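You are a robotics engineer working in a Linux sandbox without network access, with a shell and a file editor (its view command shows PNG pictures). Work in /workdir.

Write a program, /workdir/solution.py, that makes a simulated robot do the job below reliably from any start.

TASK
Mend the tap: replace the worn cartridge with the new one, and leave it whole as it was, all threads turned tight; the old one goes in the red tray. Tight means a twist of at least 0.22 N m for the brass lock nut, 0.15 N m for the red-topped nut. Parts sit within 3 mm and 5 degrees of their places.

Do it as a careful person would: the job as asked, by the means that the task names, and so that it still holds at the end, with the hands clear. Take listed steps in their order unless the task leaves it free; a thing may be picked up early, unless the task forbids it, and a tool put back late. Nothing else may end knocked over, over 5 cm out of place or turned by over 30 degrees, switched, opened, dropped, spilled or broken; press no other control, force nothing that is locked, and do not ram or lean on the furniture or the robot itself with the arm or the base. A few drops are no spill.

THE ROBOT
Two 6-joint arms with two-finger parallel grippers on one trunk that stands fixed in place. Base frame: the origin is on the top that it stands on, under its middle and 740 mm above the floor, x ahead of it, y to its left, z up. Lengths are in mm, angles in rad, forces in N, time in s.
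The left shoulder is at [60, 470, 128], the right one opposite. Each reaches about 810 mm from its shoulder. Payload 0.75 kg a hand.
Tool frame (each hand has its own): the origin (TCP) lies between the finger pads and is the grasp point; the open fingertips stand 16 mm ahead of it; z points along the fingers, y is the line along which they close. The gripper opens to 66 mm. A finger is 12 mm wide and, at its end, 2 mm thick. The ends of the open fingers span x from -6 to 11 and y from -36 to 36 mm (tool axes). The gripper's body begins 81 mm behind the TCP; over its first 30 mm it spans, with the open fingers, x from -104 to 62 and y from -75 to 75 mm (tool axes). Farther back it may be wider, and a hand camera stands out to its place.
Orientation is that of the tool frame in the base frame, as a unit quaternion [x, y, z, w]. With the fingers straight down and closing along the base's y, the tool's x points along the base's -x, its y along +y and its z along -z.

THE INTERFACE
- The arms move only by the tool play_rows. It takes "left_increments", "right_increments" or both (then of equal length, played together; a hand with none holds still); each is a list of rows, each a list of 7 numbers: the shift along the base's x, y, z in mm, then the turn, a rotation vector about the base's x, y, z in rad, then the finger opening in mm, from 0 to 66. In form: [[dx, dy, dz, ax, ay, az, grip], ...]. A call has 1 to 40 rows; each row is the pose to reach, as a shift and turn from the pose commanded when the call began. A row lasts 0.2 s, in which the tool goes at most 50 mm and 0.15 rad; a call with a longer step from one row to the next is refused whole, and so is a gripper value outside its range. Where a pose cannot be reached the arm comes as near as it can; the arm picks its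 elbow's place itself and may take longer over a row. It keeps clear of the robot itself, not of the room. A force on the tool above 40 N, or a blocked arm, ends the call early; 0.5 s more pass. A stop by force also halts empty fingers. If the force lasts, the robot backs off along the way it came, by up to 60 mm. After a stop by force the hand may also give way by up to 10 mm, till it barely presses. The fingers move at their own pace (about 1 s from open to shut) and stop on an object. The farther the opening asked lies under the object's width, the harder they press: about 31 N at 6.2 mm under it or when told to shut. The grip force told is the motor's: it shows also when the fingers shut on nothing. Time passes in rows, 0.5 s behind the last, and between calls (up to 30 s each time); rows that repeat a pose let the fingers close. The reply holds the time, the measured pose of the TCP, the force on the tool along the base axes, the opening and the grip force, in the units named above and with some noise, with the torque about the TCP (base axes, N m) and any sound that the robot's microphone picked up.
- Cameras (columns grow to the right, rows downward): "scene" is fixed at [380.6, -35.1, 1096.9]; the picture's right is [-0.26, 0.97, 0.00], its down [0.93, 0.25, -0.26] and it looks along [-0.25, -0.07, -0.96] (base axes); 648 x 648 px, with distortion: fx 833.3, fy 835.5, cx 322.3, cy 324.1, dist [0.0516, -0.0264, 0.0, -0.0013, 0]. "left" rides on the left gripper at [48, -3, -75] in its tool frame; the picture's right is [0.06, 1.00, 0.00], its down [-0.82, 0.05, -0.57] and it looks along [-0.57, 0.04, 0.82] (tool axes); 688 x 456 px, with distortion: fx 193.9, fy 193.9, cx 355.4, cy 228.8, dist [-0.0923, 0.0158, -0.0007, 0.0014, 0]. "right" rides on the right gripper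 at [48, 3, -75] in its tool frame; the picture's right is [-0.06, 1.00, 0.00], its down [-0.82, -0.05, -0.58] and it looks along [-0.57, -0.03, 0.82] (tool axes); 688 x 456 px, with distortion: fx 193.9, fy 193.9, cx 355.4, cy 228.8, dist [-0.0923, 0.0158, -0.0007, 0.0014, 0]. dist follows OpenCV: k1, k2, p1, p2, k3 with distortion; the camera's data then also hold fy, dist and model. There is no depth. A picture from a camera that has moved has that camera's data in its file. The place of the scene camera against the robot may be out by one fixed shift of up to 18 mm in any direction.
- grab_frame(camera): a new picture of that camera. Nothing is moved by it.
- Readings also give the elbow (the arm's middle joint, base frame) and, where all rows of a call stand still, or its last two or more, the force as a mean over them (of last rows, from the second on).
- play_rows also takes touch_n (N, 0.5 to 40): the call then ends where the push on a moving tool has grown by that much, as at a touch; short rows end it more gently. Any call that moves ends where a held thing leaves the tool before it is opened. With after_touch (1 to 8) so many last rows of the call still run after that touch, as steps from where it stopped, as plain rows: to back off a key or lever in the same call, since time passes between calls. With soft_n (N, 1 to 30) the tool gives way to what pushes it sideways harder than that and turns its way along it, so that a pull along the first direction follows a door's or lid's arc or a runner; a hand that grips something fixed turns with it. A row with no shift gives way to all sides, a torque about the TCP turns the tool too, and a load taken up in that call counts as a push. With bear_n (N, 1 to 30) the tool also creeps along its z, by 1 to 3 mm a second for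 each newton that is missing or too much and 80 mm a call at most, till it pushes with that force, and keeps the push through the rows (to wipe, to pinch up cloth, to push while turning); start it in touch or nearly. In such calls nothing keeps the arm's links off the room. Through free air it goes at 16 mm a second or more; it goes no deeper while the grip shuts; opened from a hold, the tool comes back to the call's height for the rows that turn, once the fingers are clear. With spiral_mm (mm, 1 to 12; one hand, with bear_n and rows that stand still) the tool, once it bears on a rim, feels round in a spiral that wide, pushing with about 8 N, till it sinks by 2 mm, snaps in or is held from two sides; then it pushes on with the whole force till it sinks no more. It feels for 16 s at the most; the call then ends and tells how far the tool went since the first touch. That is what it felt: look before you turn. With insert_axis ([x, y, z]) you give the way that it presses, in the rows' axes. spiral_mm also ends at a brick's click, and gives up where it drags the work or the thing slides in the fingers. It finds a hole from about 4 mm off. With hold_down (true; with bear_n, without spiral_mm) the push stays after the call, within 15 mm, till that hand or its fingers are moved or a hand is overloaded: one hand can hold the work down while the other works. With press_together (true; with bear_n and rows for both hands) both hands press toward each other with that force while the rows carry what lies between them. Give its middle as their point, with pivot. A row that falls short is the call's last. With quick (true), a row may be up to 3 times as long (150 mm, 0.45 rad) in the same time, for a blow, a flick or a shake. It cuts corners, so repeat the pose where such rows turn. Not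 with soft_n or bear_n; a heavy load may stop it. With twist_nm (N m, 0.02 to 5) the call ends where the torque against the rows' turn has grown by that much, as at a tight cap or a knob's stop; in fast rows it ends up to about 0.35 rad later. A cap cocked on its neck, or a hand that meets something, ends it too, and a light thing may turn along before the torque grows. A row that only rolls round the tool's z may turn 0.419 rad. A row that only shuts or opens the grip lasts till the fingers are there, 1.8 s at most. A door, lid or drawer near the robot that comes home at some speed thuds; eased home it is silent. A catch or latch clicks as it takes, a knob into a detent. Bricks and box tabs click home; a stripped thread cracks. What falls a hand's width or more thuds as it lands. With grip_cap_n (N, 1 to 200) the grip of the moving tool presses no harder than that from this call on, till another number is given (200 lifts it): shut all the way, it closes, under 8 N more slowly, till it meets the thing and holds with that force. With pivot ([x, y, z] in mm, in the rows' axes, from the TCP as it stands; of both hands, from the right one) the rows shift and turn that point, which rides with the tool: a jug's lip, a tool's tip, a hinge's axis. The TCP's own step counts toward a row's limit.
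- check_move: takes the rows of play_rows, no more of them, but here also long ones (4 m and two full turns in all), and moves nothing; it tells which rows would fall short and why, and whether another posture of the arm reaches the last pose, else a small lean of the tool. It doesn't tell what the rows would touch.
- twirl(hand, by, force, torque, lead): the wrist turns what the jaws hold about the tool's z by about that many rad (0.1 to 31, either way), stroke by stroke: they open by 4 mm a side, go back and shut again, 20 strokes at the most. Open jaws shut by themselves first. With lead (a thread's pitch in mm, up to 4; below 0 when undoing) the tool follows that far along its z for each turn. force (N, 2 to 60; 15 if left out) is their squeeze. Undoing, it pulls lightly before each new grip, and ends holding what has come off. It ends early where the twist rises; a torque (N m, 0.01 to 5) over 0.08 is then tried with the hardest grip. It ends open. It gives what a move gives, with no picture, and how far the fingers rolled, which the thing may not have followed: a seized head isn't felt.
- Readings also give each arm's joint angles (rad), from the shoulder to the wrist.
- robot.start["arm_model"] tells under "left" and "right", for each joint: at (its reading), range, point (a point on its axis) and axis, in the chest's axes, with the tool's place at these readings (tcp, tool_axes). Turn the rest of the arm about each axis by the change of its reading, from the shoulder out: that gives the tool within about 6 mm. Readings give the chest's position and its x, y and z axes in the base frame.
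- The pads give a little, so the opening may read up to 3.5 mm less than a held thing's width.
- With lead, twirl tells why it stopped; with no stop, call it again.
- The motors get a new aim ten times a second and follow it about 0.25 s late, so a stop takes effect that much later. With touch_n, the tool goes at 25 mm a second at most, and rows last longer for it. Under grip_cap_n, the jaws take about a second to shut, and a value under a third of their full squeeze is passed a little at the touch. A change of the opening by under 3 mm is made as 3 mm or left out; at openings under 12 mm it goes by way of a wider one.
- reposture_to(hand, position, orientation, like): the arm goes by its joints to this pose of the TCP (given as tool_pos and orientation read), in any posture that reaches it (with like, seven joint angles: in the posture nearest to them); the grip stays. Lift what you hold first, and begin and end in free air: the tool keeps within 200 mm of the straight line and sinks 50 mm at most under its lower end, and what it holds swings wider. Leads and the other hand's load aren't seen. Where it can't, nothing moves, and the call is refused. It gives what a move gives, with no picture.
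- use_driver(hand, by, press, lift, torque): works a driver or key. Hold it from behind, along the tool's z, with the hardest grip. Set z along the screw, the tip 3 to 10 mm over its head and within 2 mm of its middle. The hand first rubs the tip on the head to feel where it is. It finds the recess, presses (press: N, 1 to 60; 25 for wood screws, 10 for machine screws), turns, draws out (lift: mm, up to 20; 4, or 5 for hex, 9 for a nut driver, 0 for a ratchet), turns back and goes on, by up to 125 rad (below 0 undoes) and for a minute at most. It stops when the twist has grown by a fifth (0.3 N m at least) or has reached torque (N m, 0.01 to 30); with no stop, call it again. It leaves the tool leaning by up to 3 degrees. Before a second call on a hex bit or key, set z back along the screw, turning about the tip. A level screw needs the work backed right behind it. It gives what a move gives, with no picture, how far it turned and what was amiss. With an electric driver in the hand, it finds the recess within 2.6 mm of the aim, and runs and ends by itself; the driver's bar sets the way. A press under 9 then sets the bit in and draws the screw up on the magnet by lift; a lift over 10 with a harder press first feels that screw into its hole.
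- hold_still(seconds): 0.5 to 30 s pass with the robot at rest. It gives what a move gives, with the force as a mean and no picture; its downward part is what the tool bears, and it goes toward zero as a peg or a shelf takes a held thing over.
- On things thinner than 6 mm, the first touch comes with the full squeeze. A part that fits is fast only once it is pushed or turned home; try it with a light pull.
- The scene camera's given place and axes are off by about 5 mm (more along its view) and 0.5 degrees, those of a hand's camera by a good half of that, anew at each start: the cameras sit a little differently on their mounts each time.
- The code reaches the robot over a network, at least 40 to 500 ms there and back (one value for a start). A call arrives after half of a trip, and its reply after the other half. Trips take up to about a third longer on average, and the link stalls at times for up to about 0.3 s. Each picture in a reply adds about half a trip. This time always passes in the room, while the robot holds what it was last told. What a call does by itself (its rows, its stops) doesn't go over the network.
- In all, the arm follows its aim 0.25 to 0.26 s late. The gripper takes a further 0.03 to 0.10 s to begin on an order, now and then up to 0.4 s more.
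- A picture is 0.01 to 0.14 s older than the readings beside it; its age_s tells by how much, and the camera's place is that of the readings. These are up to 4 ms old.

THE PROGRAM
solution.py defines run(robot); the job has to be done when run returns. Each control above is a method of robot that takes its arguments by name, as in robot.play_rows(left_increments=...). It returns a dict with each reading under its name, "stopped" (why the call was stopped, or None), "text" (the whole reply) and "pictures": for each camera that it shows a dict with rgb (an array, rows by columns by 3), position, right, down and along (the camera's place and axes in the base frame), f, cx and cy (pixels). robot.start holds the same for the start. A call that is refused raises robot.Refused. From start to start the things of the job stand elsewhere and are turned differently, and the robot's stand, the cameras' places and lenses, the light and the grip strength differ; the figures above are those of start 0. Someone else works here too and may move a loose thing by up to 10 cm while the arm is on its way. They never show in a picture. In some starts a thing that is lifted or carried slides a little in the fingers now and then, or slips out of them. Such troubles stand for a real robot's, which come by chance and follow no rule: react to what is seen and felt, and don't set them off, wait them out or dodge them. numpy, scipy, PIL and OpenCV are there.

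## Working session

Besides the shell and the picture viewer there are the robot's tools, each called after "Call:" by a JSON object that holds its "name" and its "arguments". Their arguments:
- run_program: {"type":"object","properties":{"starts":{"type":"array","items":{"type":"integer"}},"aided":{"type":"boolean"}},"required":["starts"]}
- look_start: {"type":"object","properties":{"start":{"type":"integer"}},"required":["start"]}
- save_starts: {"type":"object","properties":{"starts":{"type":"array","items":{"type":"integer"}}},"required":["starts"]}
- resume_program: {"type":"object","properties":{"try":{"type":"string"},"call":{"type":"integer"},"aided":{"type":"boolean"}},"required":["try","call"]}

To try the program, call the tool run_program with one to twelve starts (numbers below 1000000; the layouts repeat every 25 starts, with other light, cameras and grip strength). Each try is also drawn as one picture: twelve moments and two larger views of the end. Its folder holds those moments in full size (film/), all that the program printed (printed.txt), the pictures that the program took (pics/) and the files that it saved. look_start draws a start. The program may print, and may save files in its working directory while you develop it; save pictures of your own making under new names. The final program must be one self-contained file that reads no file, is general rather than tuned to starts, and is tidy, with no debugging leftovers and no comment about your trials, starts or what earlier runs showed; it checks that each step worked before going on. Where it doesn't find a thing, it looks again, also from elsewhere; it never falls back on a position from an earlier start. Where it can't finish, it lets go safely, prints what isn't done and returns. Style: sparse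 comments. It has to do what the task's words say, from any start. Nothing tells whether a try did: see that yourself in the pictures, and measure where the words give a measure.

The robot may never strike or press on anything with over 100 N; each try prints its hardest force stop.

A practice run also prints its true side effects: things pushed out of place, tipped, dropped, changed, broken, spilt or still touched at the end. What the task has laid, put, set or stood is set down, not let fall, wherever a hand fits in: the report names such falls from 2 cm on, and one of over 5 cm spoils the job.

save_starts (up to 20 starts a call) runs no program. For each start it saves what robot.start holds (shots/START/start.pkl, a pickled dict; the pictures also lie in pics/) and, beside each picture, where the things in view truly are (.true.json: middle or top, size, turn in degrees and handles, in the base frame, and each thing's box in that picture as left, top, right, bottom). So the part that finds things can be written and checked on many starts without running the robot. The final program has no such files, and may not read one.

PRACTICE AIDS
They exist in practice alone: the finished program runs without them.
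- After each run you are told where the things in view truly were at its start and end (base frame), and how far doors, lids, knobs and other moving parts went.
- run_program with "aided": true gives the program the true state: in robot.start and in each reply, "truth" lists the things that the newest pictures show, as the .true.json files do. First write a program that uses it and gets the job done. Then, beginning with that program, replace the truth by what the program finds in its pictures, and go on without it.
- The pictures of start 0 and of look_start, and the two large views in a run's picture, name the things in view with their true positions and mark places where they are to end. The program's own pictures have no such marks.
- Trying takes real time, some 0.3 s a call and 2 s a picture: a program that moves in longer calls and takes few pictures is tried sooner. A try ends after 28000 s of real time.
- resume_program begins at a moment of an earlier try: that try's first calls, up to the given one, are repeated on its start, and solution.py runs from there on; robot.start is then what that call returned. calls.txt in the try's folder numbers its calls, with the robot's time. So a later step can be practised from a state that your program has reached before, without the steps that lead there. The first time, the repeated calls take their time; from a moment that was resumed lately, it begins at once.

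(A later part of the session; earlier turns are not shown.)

```bash
cd /workdir; cat dev/p0_const.py dev/p4_arm.py dev/z_run.py; cat dev/e24.py; cat tmp/cases.txt
```

```text
"""Replaces the tap's cartridge: strips the tap, swaps the cartridge and builds the tap up again."""
from itertools import product

import cv2
import numpy as np
from scipy import ndimage as ndi
from scipy.optimize import least_squares
from scipy.spatial.transform import Rotation as Rot

SIDE = {'right': 1.0, 'left': -1.0}
UP = np.array([0.0, 0.0, 1.0])
TOOL_LENGTH = 199.7
WRIST_REACH = 592.0
STIFFNESS = np.array([70.0, 160.0, 165.0, 80.0, 75.0, 21.0])
LAG = np.array([[-0.39, -1.85, -1.55, -0.09, -0.12, -0.13], [0.39, 1.1, 1.2, 0.09, 0.12, 0.13]]) / STIFFNESS

TABLE = np.array([114.0, 134.0, 156.0])
PLATE = (49.5, 64.5, 13.5)
RED_RIM = (11.75, 165.3)
STEM_TOP = 164.0
CELL = 5.0
PIVOT = np.array([2.0, 0.0, 10.0])
BACKDROP = -190.0


class Trouble(Exception):
    """A step failed and the job cannot go on."""


class Mishap(Trouble):
    """Something went wrong that a fresh look and another try may mend."""


class Slipped(Mishap):
    """A held part has left its place between the fingers."""


def sag(q):
    """How far gravity pulls the joints past their command."""
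    forearm = np.sin(q[1] + q[2])
    return np.array([0, 0.009 * forearm + 0.012 * np.sin(q[1] + 0.2), 0.011 * forearm, 0, 0, 0])


class Arm:
    """One arm, worked in the tap's frame (origin on the table under its axis).

    cal holds the tap's place and turn, the joints' reading errors and the camera's mounting error.
    """

    JOINTS = [0, 1, 3, 4, 5, 6]
    SPREAD = np.r_[30, 30, 8, 0.1, 0.005, [0.035] * 5, 3, 3, 3, [0.005] * 3]

    def __init__(self, robot, hand):
        self.robot, self.hand = robot, hand
        self.limits = np.array(robot.start['arm_model'][hand]['range'])[self.JOINTS].T
        self.expect(np.zeros(3), 0.0)
        self.read(robot.start)
        self.aim = self.felt_aim()
        self.grip = 66.0
        self.holds, self.gap, self.view = None, 0.0, None
        self.trim = 1.0
        s = SIDE[hand]
        self.mount = np.array([47.6, 2.9 * s, -75.1]), Rot.from_matrix(
            [[-0.06 * s, -0.8168, -0.5738], [0.9982, -0.0493 * s, -0.0343 * s], [0, -0.5749, 0.8182]]).as_matrix()

    def expect(self, place, turn):
        """Begins a calibration from a guess of the tap's place and turn in the base frame."""
        self.prior = np.r_[place, turn, np.zeros(12)]
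        self.cal = self.prior.copy()
        self.sightings = []

    def joints_at(self, p, R, guess):
        q = ik(self.hand, p, R, guess[5])
        return guess if q is None or abs(q - guess).max() > 0.1 else q

    def read(self, reply):
        h = self.hand
        told = np.array(reply[h + '_joint angles'])[self.JOINTS]
        self.q = self.joints_at(np.array(reply[h + '_tool_pos']), Rot.from_quat(reply[h + '_orientation']).as_matrix(), told)
        self.opening = reply[h + '_opening']
        steady = h + '_mean force' in reply and not reply.get('stopped')
        self.force = np.array(reply[h + ('_mean force' if steady else '_ft_force')])
        self.torque = np.array(reply[h + '_ft_torque'])
        self.reply = reply

    def tool(self, q=None, cal=None):
        cal = self.cal if cal is None else cal
        p, R = fk(self.hand, (self.q if q is None else q) + cal[4:10])
        back = rz(-cal[3])
        return back @ (p - cal[:3]), back @ R

    def place(self):
        return self.tool()[0]

    def ahead(self):
        """The yaw at which the hand faces the way the robot does."""
        return -self.cal[3]

    def yaw(self, R=None):
        R = self.tool()[1] if R is None else R
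        return self.ahead() + wrap(heading(R) - self.ahead())

    def eye(self, cal=None):
        cal = self.cal if cal is None else cal
        return self.mount[0] + cal[10:13], rotm(cal[13:]) @ self.mount[1]

    def camera(self, q, cal=None):
        (p, R), (e, E) = self.tool(q, cal), self.eye(cal)
        return p + R @ e, R @ E

    def from_base(self, p):
        return (np.asarray(p, float) - self.cal[:3]) @ rz(self.cal[3])

    def to_base(self, p):
        return rz(self.cal[3]) @ p + self.cal[:3]

    def solve(self, p, R):
        q = ik(self.hand, self.to_base(p), rz(self.cal[3]) @ R)
        return None if q is None else q - self.cal[4:10]

    def can_take(self, p, R):
        q = self.solve(p, R)
        return q is not None and q[4] > 0.45 and bool(np.all((q > self.limits[0] + 0.12) & (q < self.limits[1] - 0.12)))

    def ceiling(self, p):
        """The greatest height that the downward hand reaches over p."""
        out, foot = self.from_base(shoulder(self.hand)), p[:2]
        spare = WRIST_REACH ** 2 - ((foot - out[:2]) ** 2).sum()
        return out[2] - TOOL_LENGTH + np.sqrt(max(spare, 0))

    def within_reach(self, p):
        """p, or the nearest place at its height that the downward hand reaches."""
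        out = self.from_base(shoulder(self.hand))
        most = np.sqrt((WRIST_REACH - 1) ** 2 - (p[2] + TOOL_LENGTH - out[2]) ** 2)
        away = (p - out)[:2]
        return np.r_[out[:2] + away * min(1, most / np.linalg.norm(away)), p[2]]

    def felt_aim(self):
        """The joints' command as the motors' effort shows it."""
        _, _, axes, points = chain(self.hand, self.q)
        effort = np.r_[np.cross(axes[:3], points[3] - points[:3]) @ self.force / 1000, axes[3:] @ self.torque]
        return self.q - sag(self.q) - effort / STIFFNESS

    def led(self, path):
        """Commands for a path of joint angles, each ahead by the lag that friction will cause."""
        lead = np.clip(self.aim + sag(self.q) - self.q, *LAG)
        last, aims = self.q.copy(), []
        for q in path:
            moves = abs(q - last) > 4e-4
            lead = np.where(moves, np.where(q > last, LAG[1], LAG[0]), lead)
            last = np.where(moves, q, last)
            aims.append(q - sag(q) + lead)
        return aims

    def send(self, aims, grip=None, rest=2, free=False, **options):
        """Plays joint commands. In free air the motors' effort corrects the running account of the command."""
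        self.grip = self.grip if grip is None else grip
        p0, R0 = fk(self.hand, self.aim)
        poses = [fk(self.hand, aim) for aim in aims + aims[-1:] * rest]
        rows = [[float(v) for v in (*(p - p0), *rotv(R @ R0.T), self.grip)] for p, R in poses]
        try:
            self.read(self.robot.play_rows(**{self.hand + '_increments': rows}, **options))
        except self.robot.Refused as why:
            self.aim = self.felt_aim()
            raise Mishap('a move of the %s arm was refused: %s' % (self.hand, why))
        trust = 1.0 if self.reply['stopped'] or 'out of reach' in self.reply['text'] else 0.5 * free
        self.aim = aims[-1] + trust * (self.felt_aim() - aims[-1])
        if self.holds and self.opening < self.gap - 4:
            slipped, self.holds = self.holds, None
            raise Slipped('the %s slipped in the fingers' % slipped.name)
        return self.reply['stopped']

    def play(self, path, grip=None, rest=2, **options):
        return self.send(self.led(path), grip, rest, **options)

    def fingers(self, grip):
        self.send([self.aim], grip, rest=1)

    def slack(self):
        """Takes the load off the joints where they stand."""
        goal = self.q - sag(self.q) + LAG.mean(0)
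        self.send(list(np.linspace(self.aim, goal, int(abs(goal - self.aim).max() / 0.05) + 2)[1:]), rest=1)

    def release(self, grip):
        self.slack()
        self.holds = None
        self.fingers(min(max(grip, self.opening + 8), 66))

    def roll(self, by, **options):
        """Turns the hand about its axis, anticlockwise as seen from above."""
        by *= -SIDE[self.hand]
        n = int(np.ceil(abs(by) / 0.38))
        start = np.r_[self.aim[:5], self.q[5] + LAG[int(by > 0), 5]]
        return self.send([start + np.r_[0, 0, 0, 0, 0, by * (k + 1) / n] for k in range(n)], rest=1, **options)

    def bear(self, q, force):
        """Presses straight down with this force from the posture q."""
        effort = -force * jacobian(self.hand, q)[2] / 1000
        aim = q - sag(q) + effort / STIFFNESS + np.where(abs(effort) > 0.3, np.where(effort > 0, LAG[1], LAG[0]), 0)
        self.send([(self.aim + aim) / 2, aim])

    def line(self, p, R, speed, ease=True):
        p0, R0 = self.tool()
        swing = self.yaw(R) - self.yaw()
        lean = rotv(R @ (rz(swing) @ R0).T)
        n = max(np.linalg.norm(p - p0) / (0.2 * speed), (abs(swing) + np.linalg.norm(lean)) / 0.125) * (1.5 if ease else 1)
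        t = np.linspace(0, 1, int(n) + 2)[1:]
        path = [self.solve(p0 + (p - p0) * s, rotm(lean * s) @ rz(swing * s) @ R0) for s in (t * t * (3 - 2 * t) if ease else t)]
        if any(q is None for q in path):
            raise Trouble('a pose is out of reach of the %s arm' % self.hand)
        return path

    def move(self, p, R=None, speed=170.0, grip=None, tol=None, free=True):
        """Straight move; with tol, nudges until the tool is that near."""
        p, R = np.asarray(p, float), self.tool()[1] if R is None else R
        path = self.line(p, R, speed)
        for k in range(0, len(path), 36):
            if self.play(path[k:k + 36], grip, free=free):
                raise Mishap('the %s arm was stopped: %s' % (self.hand, self.reply['stopped']))
        if np.linalg.norm(self.place() - p) > 18:
            raise Mishap('the %s arm fell short of its aim' % self.hand)
        if tol:
            self.settle(p, R, tol)

    def settle(self, p, R, tol):
        goal = self.solve(p, R)
        for _ in range(3):
            now, Rn = self.tool()
            if np.linalg.norm((now - p) * [1, 1, 0.7]) < tol and np.linalg.norm(rotv(Rn @ R.T)) < 0.015 * tol:
                break
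            self.play([self.q + (goal - self.q) * 0.5, goal], free=True)

    def lower(self, p, R, step, steer=True):
        """Goes down to p in steps; False if something holds the tool back. Steering trims the hand's drift to the shoulder."""
        top = self.place()[2]
        out = (p - self.from_base(shoulder(self.hand)))[:2]
        out /= np.linalg.norm(out)
        for z in np.linspace(top, p[2], int(np.ceil(max(top - p[2] - 1, 0) / step)) + 1)[1:]:
            self.play(self.line(np.r_[p[:2] + self.trim * out, z], R, 30, ease=False), rest=1)
            lag = self.place()[2] - z
            if self.reply['stopped'] or lag > 6 or self.force[2] > (6.5 if lag > 3 else 12.5):
                return False
            self.trim = np.clip(self.trim + 0.35 * steer * (p - self.place())[:2] @ out, -2.5, 3.5)
        return True

    def look(self):
        view = View(self.robot.grab_frame(camera=self.hand)['pictures'][self.hand])
        R = view.pose[1] @ self.mount[1].T
        view.q = self.joints_at(view.pose[0] - R @ self.mount[0], R, self.q)
        view.opening = self.opening
        view.pose = self.camera(view.q)
        self.view = view
        return view

    def misfit(self, cal):
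        out = [(cal - self.prior) / self.SPREAD]
        for view, of_fingers, P, uv, n in self.sightings:
            pose = self.eye(cal) if of_fingers else self.camera(view.q, cal)
            out.append(((view.project(P, pose) - uv) * n).sum(1) / (0.6 if of_fingers else 0.4))
        return np.concatenate(out)

    def refit(self):
        self.cal = least_squares(self.misfit, self.cal, loss='soft_l1', x_scale=self.SPREAD, max_nfev=15).x

    def sight_fingers(self, view):
        """Adds the fingertips in a picture to the calibration."""
        P, T, finger = finger_outline(view.opening)
        uv = view.project(P, self.eye())
        t = view.project(P + 0.05 * T, self.eye()) - uv
        n = np.c_[-t[:, 1], t[:, 0]] * finger[:, None]
        n /= np.linalg.norm(n, axis=1)[:, None]
        dark = -view.rgb.mean(2)
        for s in (1, -1):
            uv[finger == s] += best_shift(view, uv[finger == s], n[finger == s], 22, dark)
        found, uv = find_edges(view, uv, n, 3, finger_step)
        self.sightings.append((view, True, P[found], uv[found], n[found]))
        self.refit()

    def sight_tap(self, view):
        """Adds the plate's outline and the red nut's rim in a picture to the calibration; False if they don't fit."""
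        outlines = [(plate_outline(), plate_step, view.rgb[..., 0]), (ring(*RED_RIM), red_step, view.rgb[..., 0] - view.rgb[..., 1])]
        known, before = len(self.sightings), self.cal
        for search, reach in ((25, 6), (6, 4), (0, 2)):
            del self.sightings[known:]
            for (P, out), step, signal in outlines:
                uv, n = normals(view, self.camera(view.q), P, out)
                if search:
                    uv += best_shift(view, uv, n, search, signal)
                found, uv = find_edges(view, uv, n, reach, step)
                self.sightings.append((view, False, P[found], uv[found], n[found]))
            self.refit()
        view.pose = self.camera(view.q)
        if sum((abs(((view.project(P) - uv) * n).sum(1)) < 0.7).sum() for _, _, P, uv, n in self.sightings[known:]) > 35:
            return True
        del self.sightings[known:]
        self.cal = before
        return False


def run(robot):
    job = Job(robot)
    todo = job.steps()
    try:
        job.survey()
        while todo:
            job.carry_out(*todo[0])
            del todo[0]
    except (Trouble, robot.Refused) as why:
        print('Stopped: %s' % why)
        print('Not done: ' + ', '.join('%s the %s' % (step.__name__, part.name) for step, part in todo))
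    job.stand_down()


def run(robot):
    import re
    found = []
    for line in open('/workdir/tmp/cases.txt'):
        name, call = line.split()[:2]; call = int(call); k = None
        for l in open('/workdir/runs/%s/log.txt' % name):
            if l.startswith('===='): k = int(l.split()[1])
            m = re.match(r'#%d t=(\d+) (\w)' % call, l)
            if m: found.append((abs(float(open('/workdir/runs/%s/calls.txt' % name).readlines()[call - 1].split()[1]) - robot.start['t']), name, call, k, {'r': 'right', 'l': 'left'}[m[2]], 'slipped' in line)); break
    gap, name, call, k, hand, slipped = min(found)
    print('CASE', name, call, k, hand, gap)
    drive(robot, '/workdir/runs/%s/s%d.pkl' % (name, k), k, k + 1, lost=(hand, call, slipped))
051_start240 146 slipped
051_start242 120 slipped
051_start237 311 slipped
051_start249 329 slipped
051_start246 425 slipped
051_start239 595 slipped
051_start247 650 slipped
037_start202 234 slipped
037_start206 220 slipped
```

```bash
cd /workdir; cat dev/p5_parts.py dev/p6_bench.py
```

```text
class Thread:
    """run: the turn from the first bite to the seat; stiffness: N m a rad once seated; tight and aim: twists."""

    def __init__(self, run, rise, stiffness, tight, aim):
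        self.run, self.rise, self.stiffness, self.tight, self.aim = run, rise, stiffness, tight, aim


class Rest:
    """A way for a part to rest, with its top leaning by tilt towards x; the origin is on the ground under its middle.

    A leaning hand grips it at hold up its axis, with a gap within widths.
    To turn the part towards upright, the hand goes from the first tilt of stroke to the second.
    """

    def __init__(self, part, tilt, marks=None, ground='ground', hold=None, widths=None, stroke=(0.66, -0.82)):
        self.tilt, self.stroke = tilt, stroke
        level = tilt in (0, np.pi)
        self.period = part.period if level else 2 * np.pi
        self.R = ry(tilt) @ rz(0 if level else (part.period or 0) / 2)
        self.middle = min(19, part.hang - 10, part.shape.height - 12 if tilt == np.pi else 99)
        self.widths = widths or (part.shape.height - 8 if tilt == np.pi / 2 else part.width - 2.6, part.width + 2.6)
        body = part.shape.elements[:, :3] @ self.R.T - self.middle * self.R[:, 2]
        self.height, self.top = -body[:, 2].min(), np.ptp(body[:, 2])
        self.foot = self.height * UP - self.middle * self.R[:, 2]
        self.hold = self.foot + (hold or self.middle) * self.R[:, 2]
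        self.radius = np.linalg.norm(body[:, :2], axis=1).max()
        out = ring(1, 0, 12)[1]
        rim = body[(body @ out.T).argmax(0)] * [1, 1, 0] + 9 * out
        self.marks = [(colour, P @ self.R.T + self.foot) for colour, P in marks or part.marks] + [(ground, rim)]

    def pose(self, at, turn):
        return at + rz(turn) @ self.foot, rz(turn) @ self.R

    def gripped_from(self, at, turn, yaw, tilt):
        """The place of a leaning hand that grips it."""
        return at + rz(turn) @ self.hold - down(yaw, tilt) @ PIVOT


class Part:
    """A part of the tap, and where it was last seen or left.

    seat is the height of its foot on the tap and entry that at which it begins to engage;
    hang is the TCP's height over its foot in a grip, and width the fingers' gap on it.
    While it is held, a hand tilted by lean sets it down in its rest, with its top pointing swing from the hand's yaw.
    missed holds the places at which, and the orientations in which, the hand has failed to take it.
    perches are the ways it can catch askew on the tap: its foot's offset and height, and its tilt.
    """

    def __init__(self, name, shape, marks, seat, entry, hang, width, thread=None, period=None):
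        self.name, self.shape, self.marks = name, shape, marks
        self.seat, self.entry, self.hang, self.width, self.thread, self.period = seat, entry, hang, width, thread, period
        self.clear = STEM_TOP if seat + shape.height != STEM_TOP else entry
        self.upright = self.rest = Rest(self, 0)
        self.toppled = [Rest(self, np.pi / 2), Rest(self, np.pi)]
        self.radius = self.upright.radius
        self.at, self.turn = seat * UP, 0.0
        self.axis, self.home_turn = np.zeros(3), 0.0
        self.on_tap = True
        self.held, self.lean, self.swing = None, 0.0, 0.0
        self.missed, self.perches = [], []

    @property
    def opening(self):
        return min(self.rest.widths[1] + 13.4, 66)

    def body(self):
        """Points of the held part, in the frame of the upright hand at yaw 0."""
        return self.shape.elements[:, :3] @ self.held[1].T + self.held[0]

    def hanging(self):
        return -self.body()[:, 2].min()

    def ready(self):
        """Whether it is held as the tap needs it."""
        return self.rest is self.upright and not self.lean

    def failed_grips(self):
        return [R for at, R in self.missed if np.linalg.norm(at - self.at) < 25]

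    def column(self):
        return [*self.at[:2], self.rest.radius, self.at[2] + self.rest.top]


def tap_parts():
    """The red nut, handle, dome, lock nut, worn cartridge and new cartridge."""
    def band(radius, z):
        return ring(radius, z, 12)[0]

    stem = ('brass', np.array([[0, 0, z] for z in (42, 46, 56, 68, 80.0)]))
    cartridge = Shape([(0, 0), (15.75, 0), (15.9, 29.5), (10.65, 29.51), (10.65, 38.5), (6.65, 38.51), (6.65, 48.7),
                       (3.78, 48.71), (3.78, 88), (0, 88)])
    cross = Shape([(4.35, 8), (4.35, 0), (10.8, 0), (16.4, 6), (17.6, 23.2), (14.2, 28), (4.35, 28), (4.35, 20)], (1, 2, 4, 5, 6),
                  (17, [(4, 17.5), (4.001, 21.5), (5.8, 25.2), (5.8, 27.9), (4, 28.8), (0, 29.1)]))
    cap = Shape([(4, 8), (4, 0), (12, 0), (12, 12.9), (8, 15.5), (0, 16.5)], (1, 3))
    bell = Shape([(12.2, 37.5), (12.3, 37.5), (24.5, 32), (25.5, 0), (28, 0), (28.2, 18), (26.5, 36.7), (23.3, 39.2),
                  (12.25, 41.8), (12.25, 37.5)], (1, 3, 6, 8))
    sleeve = Shape([(11.9, 26), (12, 26), (20.5, 26), (20.5, 0), (23.5, 0), (23.5, 28.9), (11.95, 28.9), (11.95, 26)], (1, 3, 5, 6))
    red = Part('red-topped nut', cap, [('red', band(8, 14.5))], 152, STEM_TOP, 21.8, 23.5, Thread(18.9, 2.4, 0.74, 0.15, 0.22))
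    handle = Part('cross handle', cross, [('other', band(10, 28)), ('brass', ring(25, 18, 4)[0])],
                  124, STEM_TOP, 27.5, 33.1, period=np.pi / 2)
    dome = Part('dome cover', bell, [('brass', np.vstack([band(23, 38), band(24, 8)])), ('other', band(25, 36))], 79, 111, 29.4, 55.2)
    lock = Part('lock nut', sleeve, [('brass', band(20, 29))], 81, 93, 28, 46.5, Thread(19.1, 4.4, 2.6, 0.22, 0.36))
    worn = Part('worn cartridge', cartridge, [('brass', band(11, 20)), stem], 76, 92, 39, 30.5)
    new = Part('new cartridge', cartridge, [('blue', band(11, 15)), stem], 76, 92, 39, 30.5)

    red.upright = red.rest = Rest(red, 0, ground='pale')
    red.toppled = [Rest(red, np.pi / 2, [('brass', band(7, 6)), ('red', np.array([[-4, y, 15] for y in (-5, 0, 5)]))]),
                   Rest(red, np.pi, [('brass', band(8, 1))])]
    handle.toppled = [Rest(handle, 0.82, widths=(30, 44), stroke=(0.66, -0.16)),
                      Rest(handle, np.pi, hold=9, widths=(27, 44), stroke=(0.78, -1.0))]
    for part in worn, new:
        part.toppled = [Rest(part, np.pi / 2, hold=64, widths=(4.5, 14))]
        part.perches = [(7 - 16 * tilt, 79 + 13 * tilt, tilt) for tilt in np.linspace(0.25, 1.3, 6)] + [(-15.5, 104, 1.64)]
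    handle.perches, dome.perches, lock.perches = [(0, 160.5, 0.62)], [(1, 124, 0.57)], [(-7, 135.5, 0.93)]
    return red, handle, dome, lock, worn, new


def clearance(p, yaw, opening, columns, load=None, tilt=0.0):
    """The least gap between the hand at p and upright columns (x, y, radius, top)."""
    half = opening / 2
    slabs = [[-12, 12, half + 12, -20], [-15, 15, half + 23, -2], [-18, 18, half + 35, 18], [-24, 24, 76, 40], [-65, -40, 12, 65],
             [-32, 32, 76, 72], [0, 115, 27, 81], [-32, 32, 76, 110], [-32, 32, 45, 150], [-32, 32, 45, 200]]
    if load:
        low, high = load.body().min(0), load.body().max(0)
        slabs.append([low[0], high[0], high[1], low[2]])
    back, front, side, level = np.array(slabs, float).T[:, :, None]
    c, s = np.cos(tilt), np.sin(tilt)
    back, front, bottom = c * back + s * level, c * front + s * level, c * level - np.maximum(s * back, s * front)
    x, y = ((columns[:, :2] - p[:2]) @ rz(yaw)[:2, :2]).T
    beside = np.hypot(np.maximum(0, np.maximum(back - x, x - front)), np.maximum(0, abs(y) - side)) - columns[:, 2]
    return np.maximum(beside, p[2] + bottom - columns[:, 3]).min()


class Bench:
    """What is known of the table top, and how the hands get about on it."""

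    def __init__(self, robot):
        self.robot = robot
        self.arms = [Arm(robot, hand) for hand in SIDE]
        self.main, self.busy = self.arms[0], None
        self.parts = tap_parts()
        self.red, self.handle, self.dome, self.lock, self.worn, self.new = self.parts
        self.new.on_tap, self.new.at = False, None
        self.tray, self.tray_turn = None, 0.0
        self.cells = lattice(np.zeros(3), 480, CELL)
        self.bare = np.zeros(self.cells.shape[:2], bool)

    def columns(self, arm, but=None):
        """Everything that stands on the table, as (x, y, radius, top)."""
        robot = [(0, 0, 50, 45), (0, 0, 42, 110)] + [(-0.27 * rise, 0, 20, 160 + rise) for rise in range(0, 300, 50)]
        robot += [(*shoulder(hand)[:2], *size) for hand in SIDE for size in ((115, 25), (80, 230))]
        out = [[*np.mean([a.from_base((x, y, 0))[:2] for a in self.arms], 0), radius, top] for x, y, radius, top in robot]
        out += [[0, 0, 22, 92], [0, 76, 14, 6], [0, -76, 14, 6]] + [[x, 0, 12, 62] for x in range(30, 120, 17)]
        out += [[x, y, 36, 14] for x, y, _ in corners(22, 37, 0)]
        out += [part.column() for part in self.parts if part.at is not None and part is not but and part is not arm.holds]
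        if self.tray is not None:
            walls = [rz(self.tray_turn + k * np.pi / 2) @ [68, y, 0] for k in range(4) for y in np.linspace(-68, 68, 12)[1:]]
            out += [[*(self.tray + p)[:2], 8, 30] for p in walls]
        return np.array(out, float)

    def yaws(self, arm, p, opening, options=None, but=None):
        """Yaws for the hand at p and its clearance at each, -inf out of reach; things right under it don't count."""
        columns = self.columns(arm, but)
        columns = columns[np.linalg.norm(columns[:, :2] - p[:2], axis=1) > 35]
        options = arm.ahead() + np.arange(-21, 22) / 10 if options is None else np.asarray(options)
        able = [abs(yaw - arm.ahead()) < 2.15 and arm.can_take(p, down(yaw)) for yaw in options]
        return options, np.where(able, [clearance(p, yaw, opening, columns) for yaw in options], -np.inf)

    def best_yaw(self, arm, p, opening, wish=None, options=None, but=None):
        options, gaps = self.yaws(arm, p, opening, options, but)
        if gaps.max() == -np.inf:
            raise Trouble('a place is out of reach of the %s arm' % arm.hand)
        return options[np.argmax(np.minimum(gaps, 22) - 5 * abs(options - (arm.ahead() if wish is None else wish)))]

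    def way_in(self, arm, p, yaw, tilt):
        """The places, high up and a step back, by which a leaning hand comes to p."""
        back = p - 70 * down(yaw, tilt)[:, 2]
        return np.r_[back[:2], min(190, arm.ceiling(back))], back

    def leeway(self, arm, part, spot, turn, yaw, tilt):
        """The clearance of a hand that leans to grip the part at spot, and of its way in; -inf out of reach."""
        p = part.rest.gripped_from(spot, turn, yaw, tilt)
        high, back = self.way_in(arm, p, yaw, tilt)
        poses = (p, tilt), (back, tilt), (high, tilt), (high, tilt / 2), (high, 0)
        if high[2] < 125 or abs(yaw - arm.ahead()) > 3 or not all(arm.can_take(q, down(yaw, t)) for q, t in poses):
            return -np.inf
        if arm.to_base(back - TOOL_LENGTH * down(yaw, tilt)[:, 2])[0] < BACKDROP:
            return -np.inf
        columns = self.columns(arm, part)
        return min(clearance(q, yaw, part.opening, columns[columns[:, 3] > spot[2] + 2], tilt=t) for q, t in poses)

    def landing(self, arm, part, spot):
        """The clearance and the best yaw for setting the held part down at spot; a toppled one had best be fit to be turned there."""
        if part.ready():
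            p = spot + part.hang * UP
            gap = self.yaws(arm, p, part.opening, but=part)[1].max()
            return gap, self.best_yaw(arm, p, part.opening) if gap > 0 else None
        found = []
        for yaw in arm.ahead() + np.arange(-11, 12) / 4:
            gap = self.leeway(arm, part, spot, yaw + part.swing, yaw, part.lean)
            for slip in (-0.2, 0.2) if part.rest.tilt and gap > 0 else ():
                turn = arm.ahead() + wrap(yaw + part.swing + slip - arm.ahead())
                gap = min(gap, max(self.leeway(arm, part, spot, turn, turn, part.rest.stroke[0]), 6))
            found.append((gap, yaw))
        return max(found, key=lambda f: min(f[0], 25) - 3 * abs(f[1] - arm.ahead()))

    def arc(self, arm, p, opening):
        """The range of yaw through which the hand can turn at p."""
        options, gaps = self.yaws(arm, p, opening)
        for room in (18, 14, 10, 7):
            runs, _ = ndi.label(gaps >= min(room, gaps.max() - 10))
            free = options[runs == np.bincount(runs)[1:].argmax() + 1]
            if np.ptp(free) > 1.45:
                break
        middle = np.clip(arm.ahead(), min(free[0] + 1.6, free.mean()), max(free[-1] - 1.6, free.mean()))
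        return max(free[0], middle - 1.6), min(free[-1], middle + 1.6)

    def travel(self, arm, p, yaw, grip=None):
        """Up, across by a clear way and down to p."""
        if self.busy not in (None, arm):
            self.park(self.busy)
        self.busy = arm
        start, first, columns = arm.place(), arm.yaw(), self.columns(arm)
        low = max(start[2], p[2], 102 + (arm.holds.hanging() if arm.holds else 20))
        home = arm.from_base(shoulder(arm.hand)) - (start + p) / 2
        detours = [0 * UP, rz(arm.ahead()) @ [90, 0, 0]] + [home * [far, far, 0] / np.linalg.norm(home) for far in (90, 180)]
        best = -np.inf, None
        for detour in detours:
            for level in np.arange(low, max(low + 1, 250), 15):
                way = [start, (start + p) / 2 + detour, p] if detour.any() else [start, p]
                way = np.array([[*w[:2], min(level, arm.ceiling(w))] for w in way])
                along = np.linspace(0, len(way) - 1, 25)
                path = np.array([np.interp(along, range(len(way)), c) for c in way.T]).T
                gap = min(clearance(w, a, 66, columns, arm.holds) for w, a in zip(path, np.linspace(first, yaw, 25)))
                if min(gap, 9) > best[0] + 0.5:
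                    best = min(gap, 9), way
        way = best[1]
        if way[0][2] > start[2] + 2:
            arm.move(way[0], down(first))
        for w, a in zip(way[1:], np.linspace(first, yaw, len(way))[1:]):
            arm.move(w, down(a), grip=grip)
        if way[-1][2] > p[2] + 2:
            arm.move(p, down(yaw))

    def approach(self, arm, p, yaw, tilt, grip=None):
        """Brings the hand to p; a leaning one comes in along its own axis."""
        if not tilt:
            return self.travel(arm, p, yaw, grip)
        high, back = self.way_in(arm, p, yaw, tilt)
        self.travel(arm, high, yaw, grip)
        for place in high, back, p:
            arm.move(place, down(yaw, tilt), 120)

    def rise(self, arm):
        """Draws the hand back and up, and sets it upright."""
        p, R = arm.tool()
        if R[2, 2] > -0.97 and p[2] < 70:
            arm.move(p - 70 * R[:, 2], speed=100)
            p = arm.place()
        high = np.r_[p[:2], max(p[2], min(195, arm.ceiling(p)))]
        arm.move(high, speed=100)
        if R[2, 2] > -0.97:
            arm.move(high, down(arm.yaw()))

    def park(self, arm):
        self.busy = None
        self.travel(arm, arm.from_base(shoulder(arm.hand) + [240, 30 * SIDE[arm.hand], 130]), arm.ahead())
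        self.busy = None

    def look_from(self, arm, p, yaw, grip=None):
        p = arm.within_reach(p)
        self.travel(arm, p, self.best_yaw(arm, p, 66, yaw), grip)
        return arm.look()

    def find_tap(self):
        """A rough place and turn of the tap in the base frame, with the arms out of the way."""
        for arm in self.arms:
            arm.move(shoulder(arm.hand) + [240, 30 * SIDE[arm.hand], 170], down(0))
        middle = np.array([100.0, 0, 0])
        found = spot_tap(View(self.robot.grab_frame(camera='scene')['pictures']['scene']), middle, 400, [RED_MARK])
        for arm, x, y in [(arm, x, y) for arm in self.arms for x, y in ((150, 60), (150, 200), (280, 120))]:
            if not found:
                arm.move([x, -y * SIDE[arm.hand], 290], down(0))
                found = spot_tap(arm.look(), middle, 400)
                arm.move(shoulder(arm.hand) + [240, 30 * SIDE[arm.hand], 170], down(0))
        if not found:
            raise Trouble('the tap was not found')
        return found

    def calibrate(self, arm):
        """Measures the arm against the tap from several sides; returns the pictures."""
        side, views = SIDE[arm.hand], []

        def vantage(forward, outward, z, yaw):
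            p = rz(arm.ahead()) @ [forward, -side * outward, z]
            return self.look_from(arm, p, arm.ahead() + side * yaw, 66)

        for pose in ((40, 60, 270, 0), (40, 30, 250, 0.5), (80, 110, 260, 0), (20, 0, 240, 0)):
            view = vantage(*pose)
            found = spot_tap(view, np.zeros(3), 140)
            if found:
                arm.expect(arm.to_base(found[0]) * [1, 1, 0], wrap(arm.cal[3] + found[1]))
                arm.sight_fingers(view)
                if arm.sight_tap(view):
                    views.append(view)
                    break
        else:
            raise Trouble('the %s hand did not find the tap' % arm.hand)
        poses = [(-10, 180, 230, 0.2), (130, 160, 220, 0), (70, 0, 230, 0), (0, 0, 212, 1.4), (0, 0, 202, -0.9)]
        for pose in poses if arm.ceiling(np.zeros(3)) > 210 else poses[:-1]:
            views.append(vantage(*pose))
            arm.sight_fingers(views[-1])
            arm.sight_tap(views[-1])
        if len(arm.sightings) < len(views) + 2 * 3:
            raise Trouble('the %s hand saw too little of the tap' % arm.hand)
        for view in views:
            view.pose = arm.camera(view.q)
        return views

    def survey(self):
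        place, turn = self.find_tap()
        for arm in self.arms:
            arm.expect(place, turn)
        views = [view for arm in sorted(self.arms, key=lambda arm: arm.ceiling(np.zeros(3))) for view in self.calibrate(arm)]
        for view in views:
            self.bare |= view.shows('table', self.cells)
        turns = [self.handle.turn for view in views[-3:] if self.see_on_tap(view, self.handle, self.handle.seat)]
        self.handle.home_turn = np.median(turns or [0.0])
        self.see_tray(views)
        self.see(views, self.new)
        if self.tray is None:
            self.search(self.see_tray, 'red tray')
        self.main = max(self.arms, key=lambda arm: (
            min(arm.ceiling(np.zeros(3)), 250), np.linalg.norm(arm.from_base(shoulder(arm.hand)) - self.tray)))

    def see_tray(self, views):
        """Fits the tray's square to the cells that look red both at the table's height and at the rim's."""
        red, table = (np.array([[view.shows(colour, self.cells + z * UP) for z in (0, 30)] for view in views]) for colour in ('red', 'table'))
        votes = np.sign(red.all(1).sum(0) - table.any(1).sum(0)).astype(float)
        best = 330,
        for turn in turns_in(np.pi / 2, 0.08):
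            out = abs(lattice(0 * UP, 120, CELL) @ rz(turn)).max(2)
            score = cv2.filter2D(votes, -1, np.clip((70 - out) / 2.5, -1, 1) * (out < 85), borderType=cv2.BORDER_CONSTANT)
            if score.max() > best[0]:
                best = score.max(), self.cells[score > score.max() - 8].mean(0) + 4 * UP, turn
        log('   tray', *[np.round(b, 2) for b in best])
        if best[1:]:
            self.tray, self.tray_turn = best[1:]
        return bool(best[1:])

    def within_tray(self, P):
        return self.tray is not None and abs((P - self.tray) @ rz(self.tray_turn))[..., :2].max(-1) < 67

    def grounded(self, P):
        """These places, at the height of the table, the plate or the tray's floor."""
        on_plate = (abs(P[..., :2]) < PLATE[:2]).all(-1)
        return P * [1, 1, 0] + np.where(on_plate, PLATE[2], 4.0 * self.within_tray(P))[..., None] * UP

    def hidden(self, part, p, eye):
        """Whether the tap or another part stands at p or between p and the eye."""
        columns = np.array([[0, 0, 22, 92]] + [other.column() for other in self.parts if other is not part and other.at is not None])
        ray = np.linspace(p, eye, 40)[:, None]
        return ((np.linalg.norm(ray[..., :2] - columns[:, :2], axis=2) < columns[:, 2]) & (ray[..., 2] < columns[:, 3])).any()

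    def sightings(self, view, part, rest, places):
        """Where the part may lie in this way, as (score, place, turn)."""
        spread = [4, 4, 0.3, 1e-3, 1e-3, 0.15 if rest.period else 1e-3]
        shifts = lattice(0 * UP, part.radius / 2, 1.2).reshape(-1, 3)
        starts = [(part.at, part.turn)] if rest is part.rest and part.at is not None and not part.on_tap else []
        for near, _, _ in guesses(view, rest.marks, places, rest.period):
            if self.main.to_base(near)[0] > BACKDROP and not self.hidden(part, near + rest.height * UP, view.pose[0]):
                tries = [(*align(view, part.shape, *rest.pose(near, turn), shifts), turn) for turn in turns_in(rest.period)]
                starts += [(near + shift, turn) for _, shift, turn in sorted(tries, key=lambda t: -t[0])[:3]]
        for near, turn in starts:
            p, R, share = fit_shape(view, part.shape, *rest.pose(self.grounded(near), turn), spread, (5, 3, 2, 1.5))
            turn = heading(R @ rest.R.T)
            at = p - rz(turn) @ rest.foot
            yield share * likeness(view, rest.marks, at[None], rz(turn))[0] ** 0.5, at, turn

    def see(self, views, part, middle=np.zeros(3), half=450):
        """Looks for a part on the table round middle, and notes where it is and how it rests; a near tie goes to what was known."""
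        places, best = self.grounded(lattice(middle, half, 1.5 if half < 50 else 4)), (0.42,)
        for view, rest in product(views, [part.upright] + part.toppled):
            for score, at, turn in self.sightings(view, part, rest, places):
                swing = wrap(turn - part.turn, rest.period) if rest.period else 0
                score *= np.interp(abs(swing), [0.8, 2.4], [1.06, 0.85]) if rest is part.rest else 1
                if score > best[0]:
                    best = score, at, rest, part.turn + swing
        log('   see', part.name, '%.2f' % best[0], *([best[1].round(1), 'tilt %.2f turn %.2f' % (best[2].tilt, best[3])] if best[1:] else []))
        if best[1:]:
            (part.at, part.rest, part.turn), part.on_tap = best[1:], False
        return bool(best[1:])

    def see_on_tap(self, view, part, highest):
        """Looks for a part on the tap's axis, from its seat up to this height, and notes where it is."""
        spread = [1.2, 1.2, 2, 1e-3, 1e-3, 0.1 if part.period else 1e-3]
        fits = [fit_shape(view, part.shape, part.axis + z * UP, rz(turn), spread)
                for z in np.arange(part.seat, max(highest, part.seat) + 1, 4) for turn in turns_in(part.period)]
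        likes = [likeness(view, part.marks, p[None], R)[0] for p, R, _ in fits]
        like, (p, R, share) = max(zip(likes, fits), key=lambda f: f[1][2] * min(f[0], 0.7) ** 0.5 * (1 - 0.015 * abs(f[1][0][2] - part.seat)))
        log('   on tap', part.name, p.round(1), 'yaw %.2f share %.2f like %.2f' % (heading(R), share, like))
        if share * like ** 0.5 < 0.39:
            return False
        part.at, part.rest, part.turn, part.on_tap = p, part.upright, heading(R), True
        return True

    def see_perched(self, view, part):
        """Looks for a part that has caught askew on the tap, and notes how it rests there."""
        spread, best = [2, 2, 2, 0.1, 0.1, 0.1 if part.period else 1e-3], (0.36,)
        for (out, z, tilt), turn, spin in product(part.perches, turns_in(2 * np.pi), turns_in(part.period, 0.4)):
            p, R, share = fit_shape(view, part.shape, rz(turn) @ [out, 0, z], rz(turn) @ ry(tilt) @ rz(spin), spread)
            best = max(best, (share * likeness(view, part.marks, p[None], R)[0] ** 0.5, p, R[:, 2]), key=lambda found: found[0])
        log('   perched', part.name, *[np.round(b, 2) for b in best])
        if best[1:]:
            p, axis = best[1:]
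            part.rest, part.turn = Rest(part, np.arccos(axis[2])), np.arctan2(axis[1], axis[0])
            part.at = p - rz(part.turn) @ part.rest.foot
        return bool(best[1:])

    def search(self, spot, name):
        """Looks round with both hands until spot finds the thing in a picture."""
        for arm in sorted(self.arms, key=lambda arm: arm is not self.busy):
            side = SIDE[arm.hand]
            for x, y, yaw in ((170, 170, 0), (60, 190, 0.4), (260, 60, 0), (250, 280, 0), (-20, 260, 0), (200, 0, 1.2)):
                p = arm.from_base([x, -side * y, 220])
                if spot([self.look_from(arm, p, arm.ahead() + side * yaw, None if arm.holds else 66)]):
                    return
            if arm.holds:
                break
        raise Trouble('the %s was not found' % name)

    def free_spot(self, part, arms):
        """Bare table near the tap that all these arms reach, with room for the hand.

        The strip that both arms reach is spared for passing parts from one to the other.
        """
        room = ndi.distance_transform_edt(self.bare)[::2, ::2].ravel() * CELL
        cells = self.cells[::2, ::2].reshape(-1, 3)
        columns = self.columns(arms[0], part)
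        gap = (np.linalg.norm(cells[:, None, :2] - columns[:, :2], axis=2) - columns[:, 2]).min(1)
        far = {arm: np.linalg.norm((cells - arm.from_base(shoulder(arm.hand)))[:, :2], axis=1) for arm in self.arms}
        cost = np.linalg.norm(cells, axis=1) + 4 * np.maximum(70 - room, 0) + 4 * np.maximum(70 - gap, 0) + np.maximum(cells[:, 0], 0)
        cost += 2 * sum(np.clip(610 - far[arm], 0, 60) for arm in self.arms if arm not in arms)
        cost += 200 * sum(np.linalg.norm(cells - at, axis=1) < 50 for at, _ in part.missed)
        reached = np.all([(far[arm] > 220) & (far[arm] < 545) for arm in arms], 0)
        for margin in (18, 8, 4):
            fit = np.flatnonzero(reached & (np.minimum(room + 6, gap) > part.radius + margin))
            for k in fit[np.argsort(cost[fit])][:150]:
                if all(self.landing(arm, part, cells[k])[0] > margin for arm in arms):
                    return cells[k]
        raise Trouble('no room on the table for the %s' % part.name)
```

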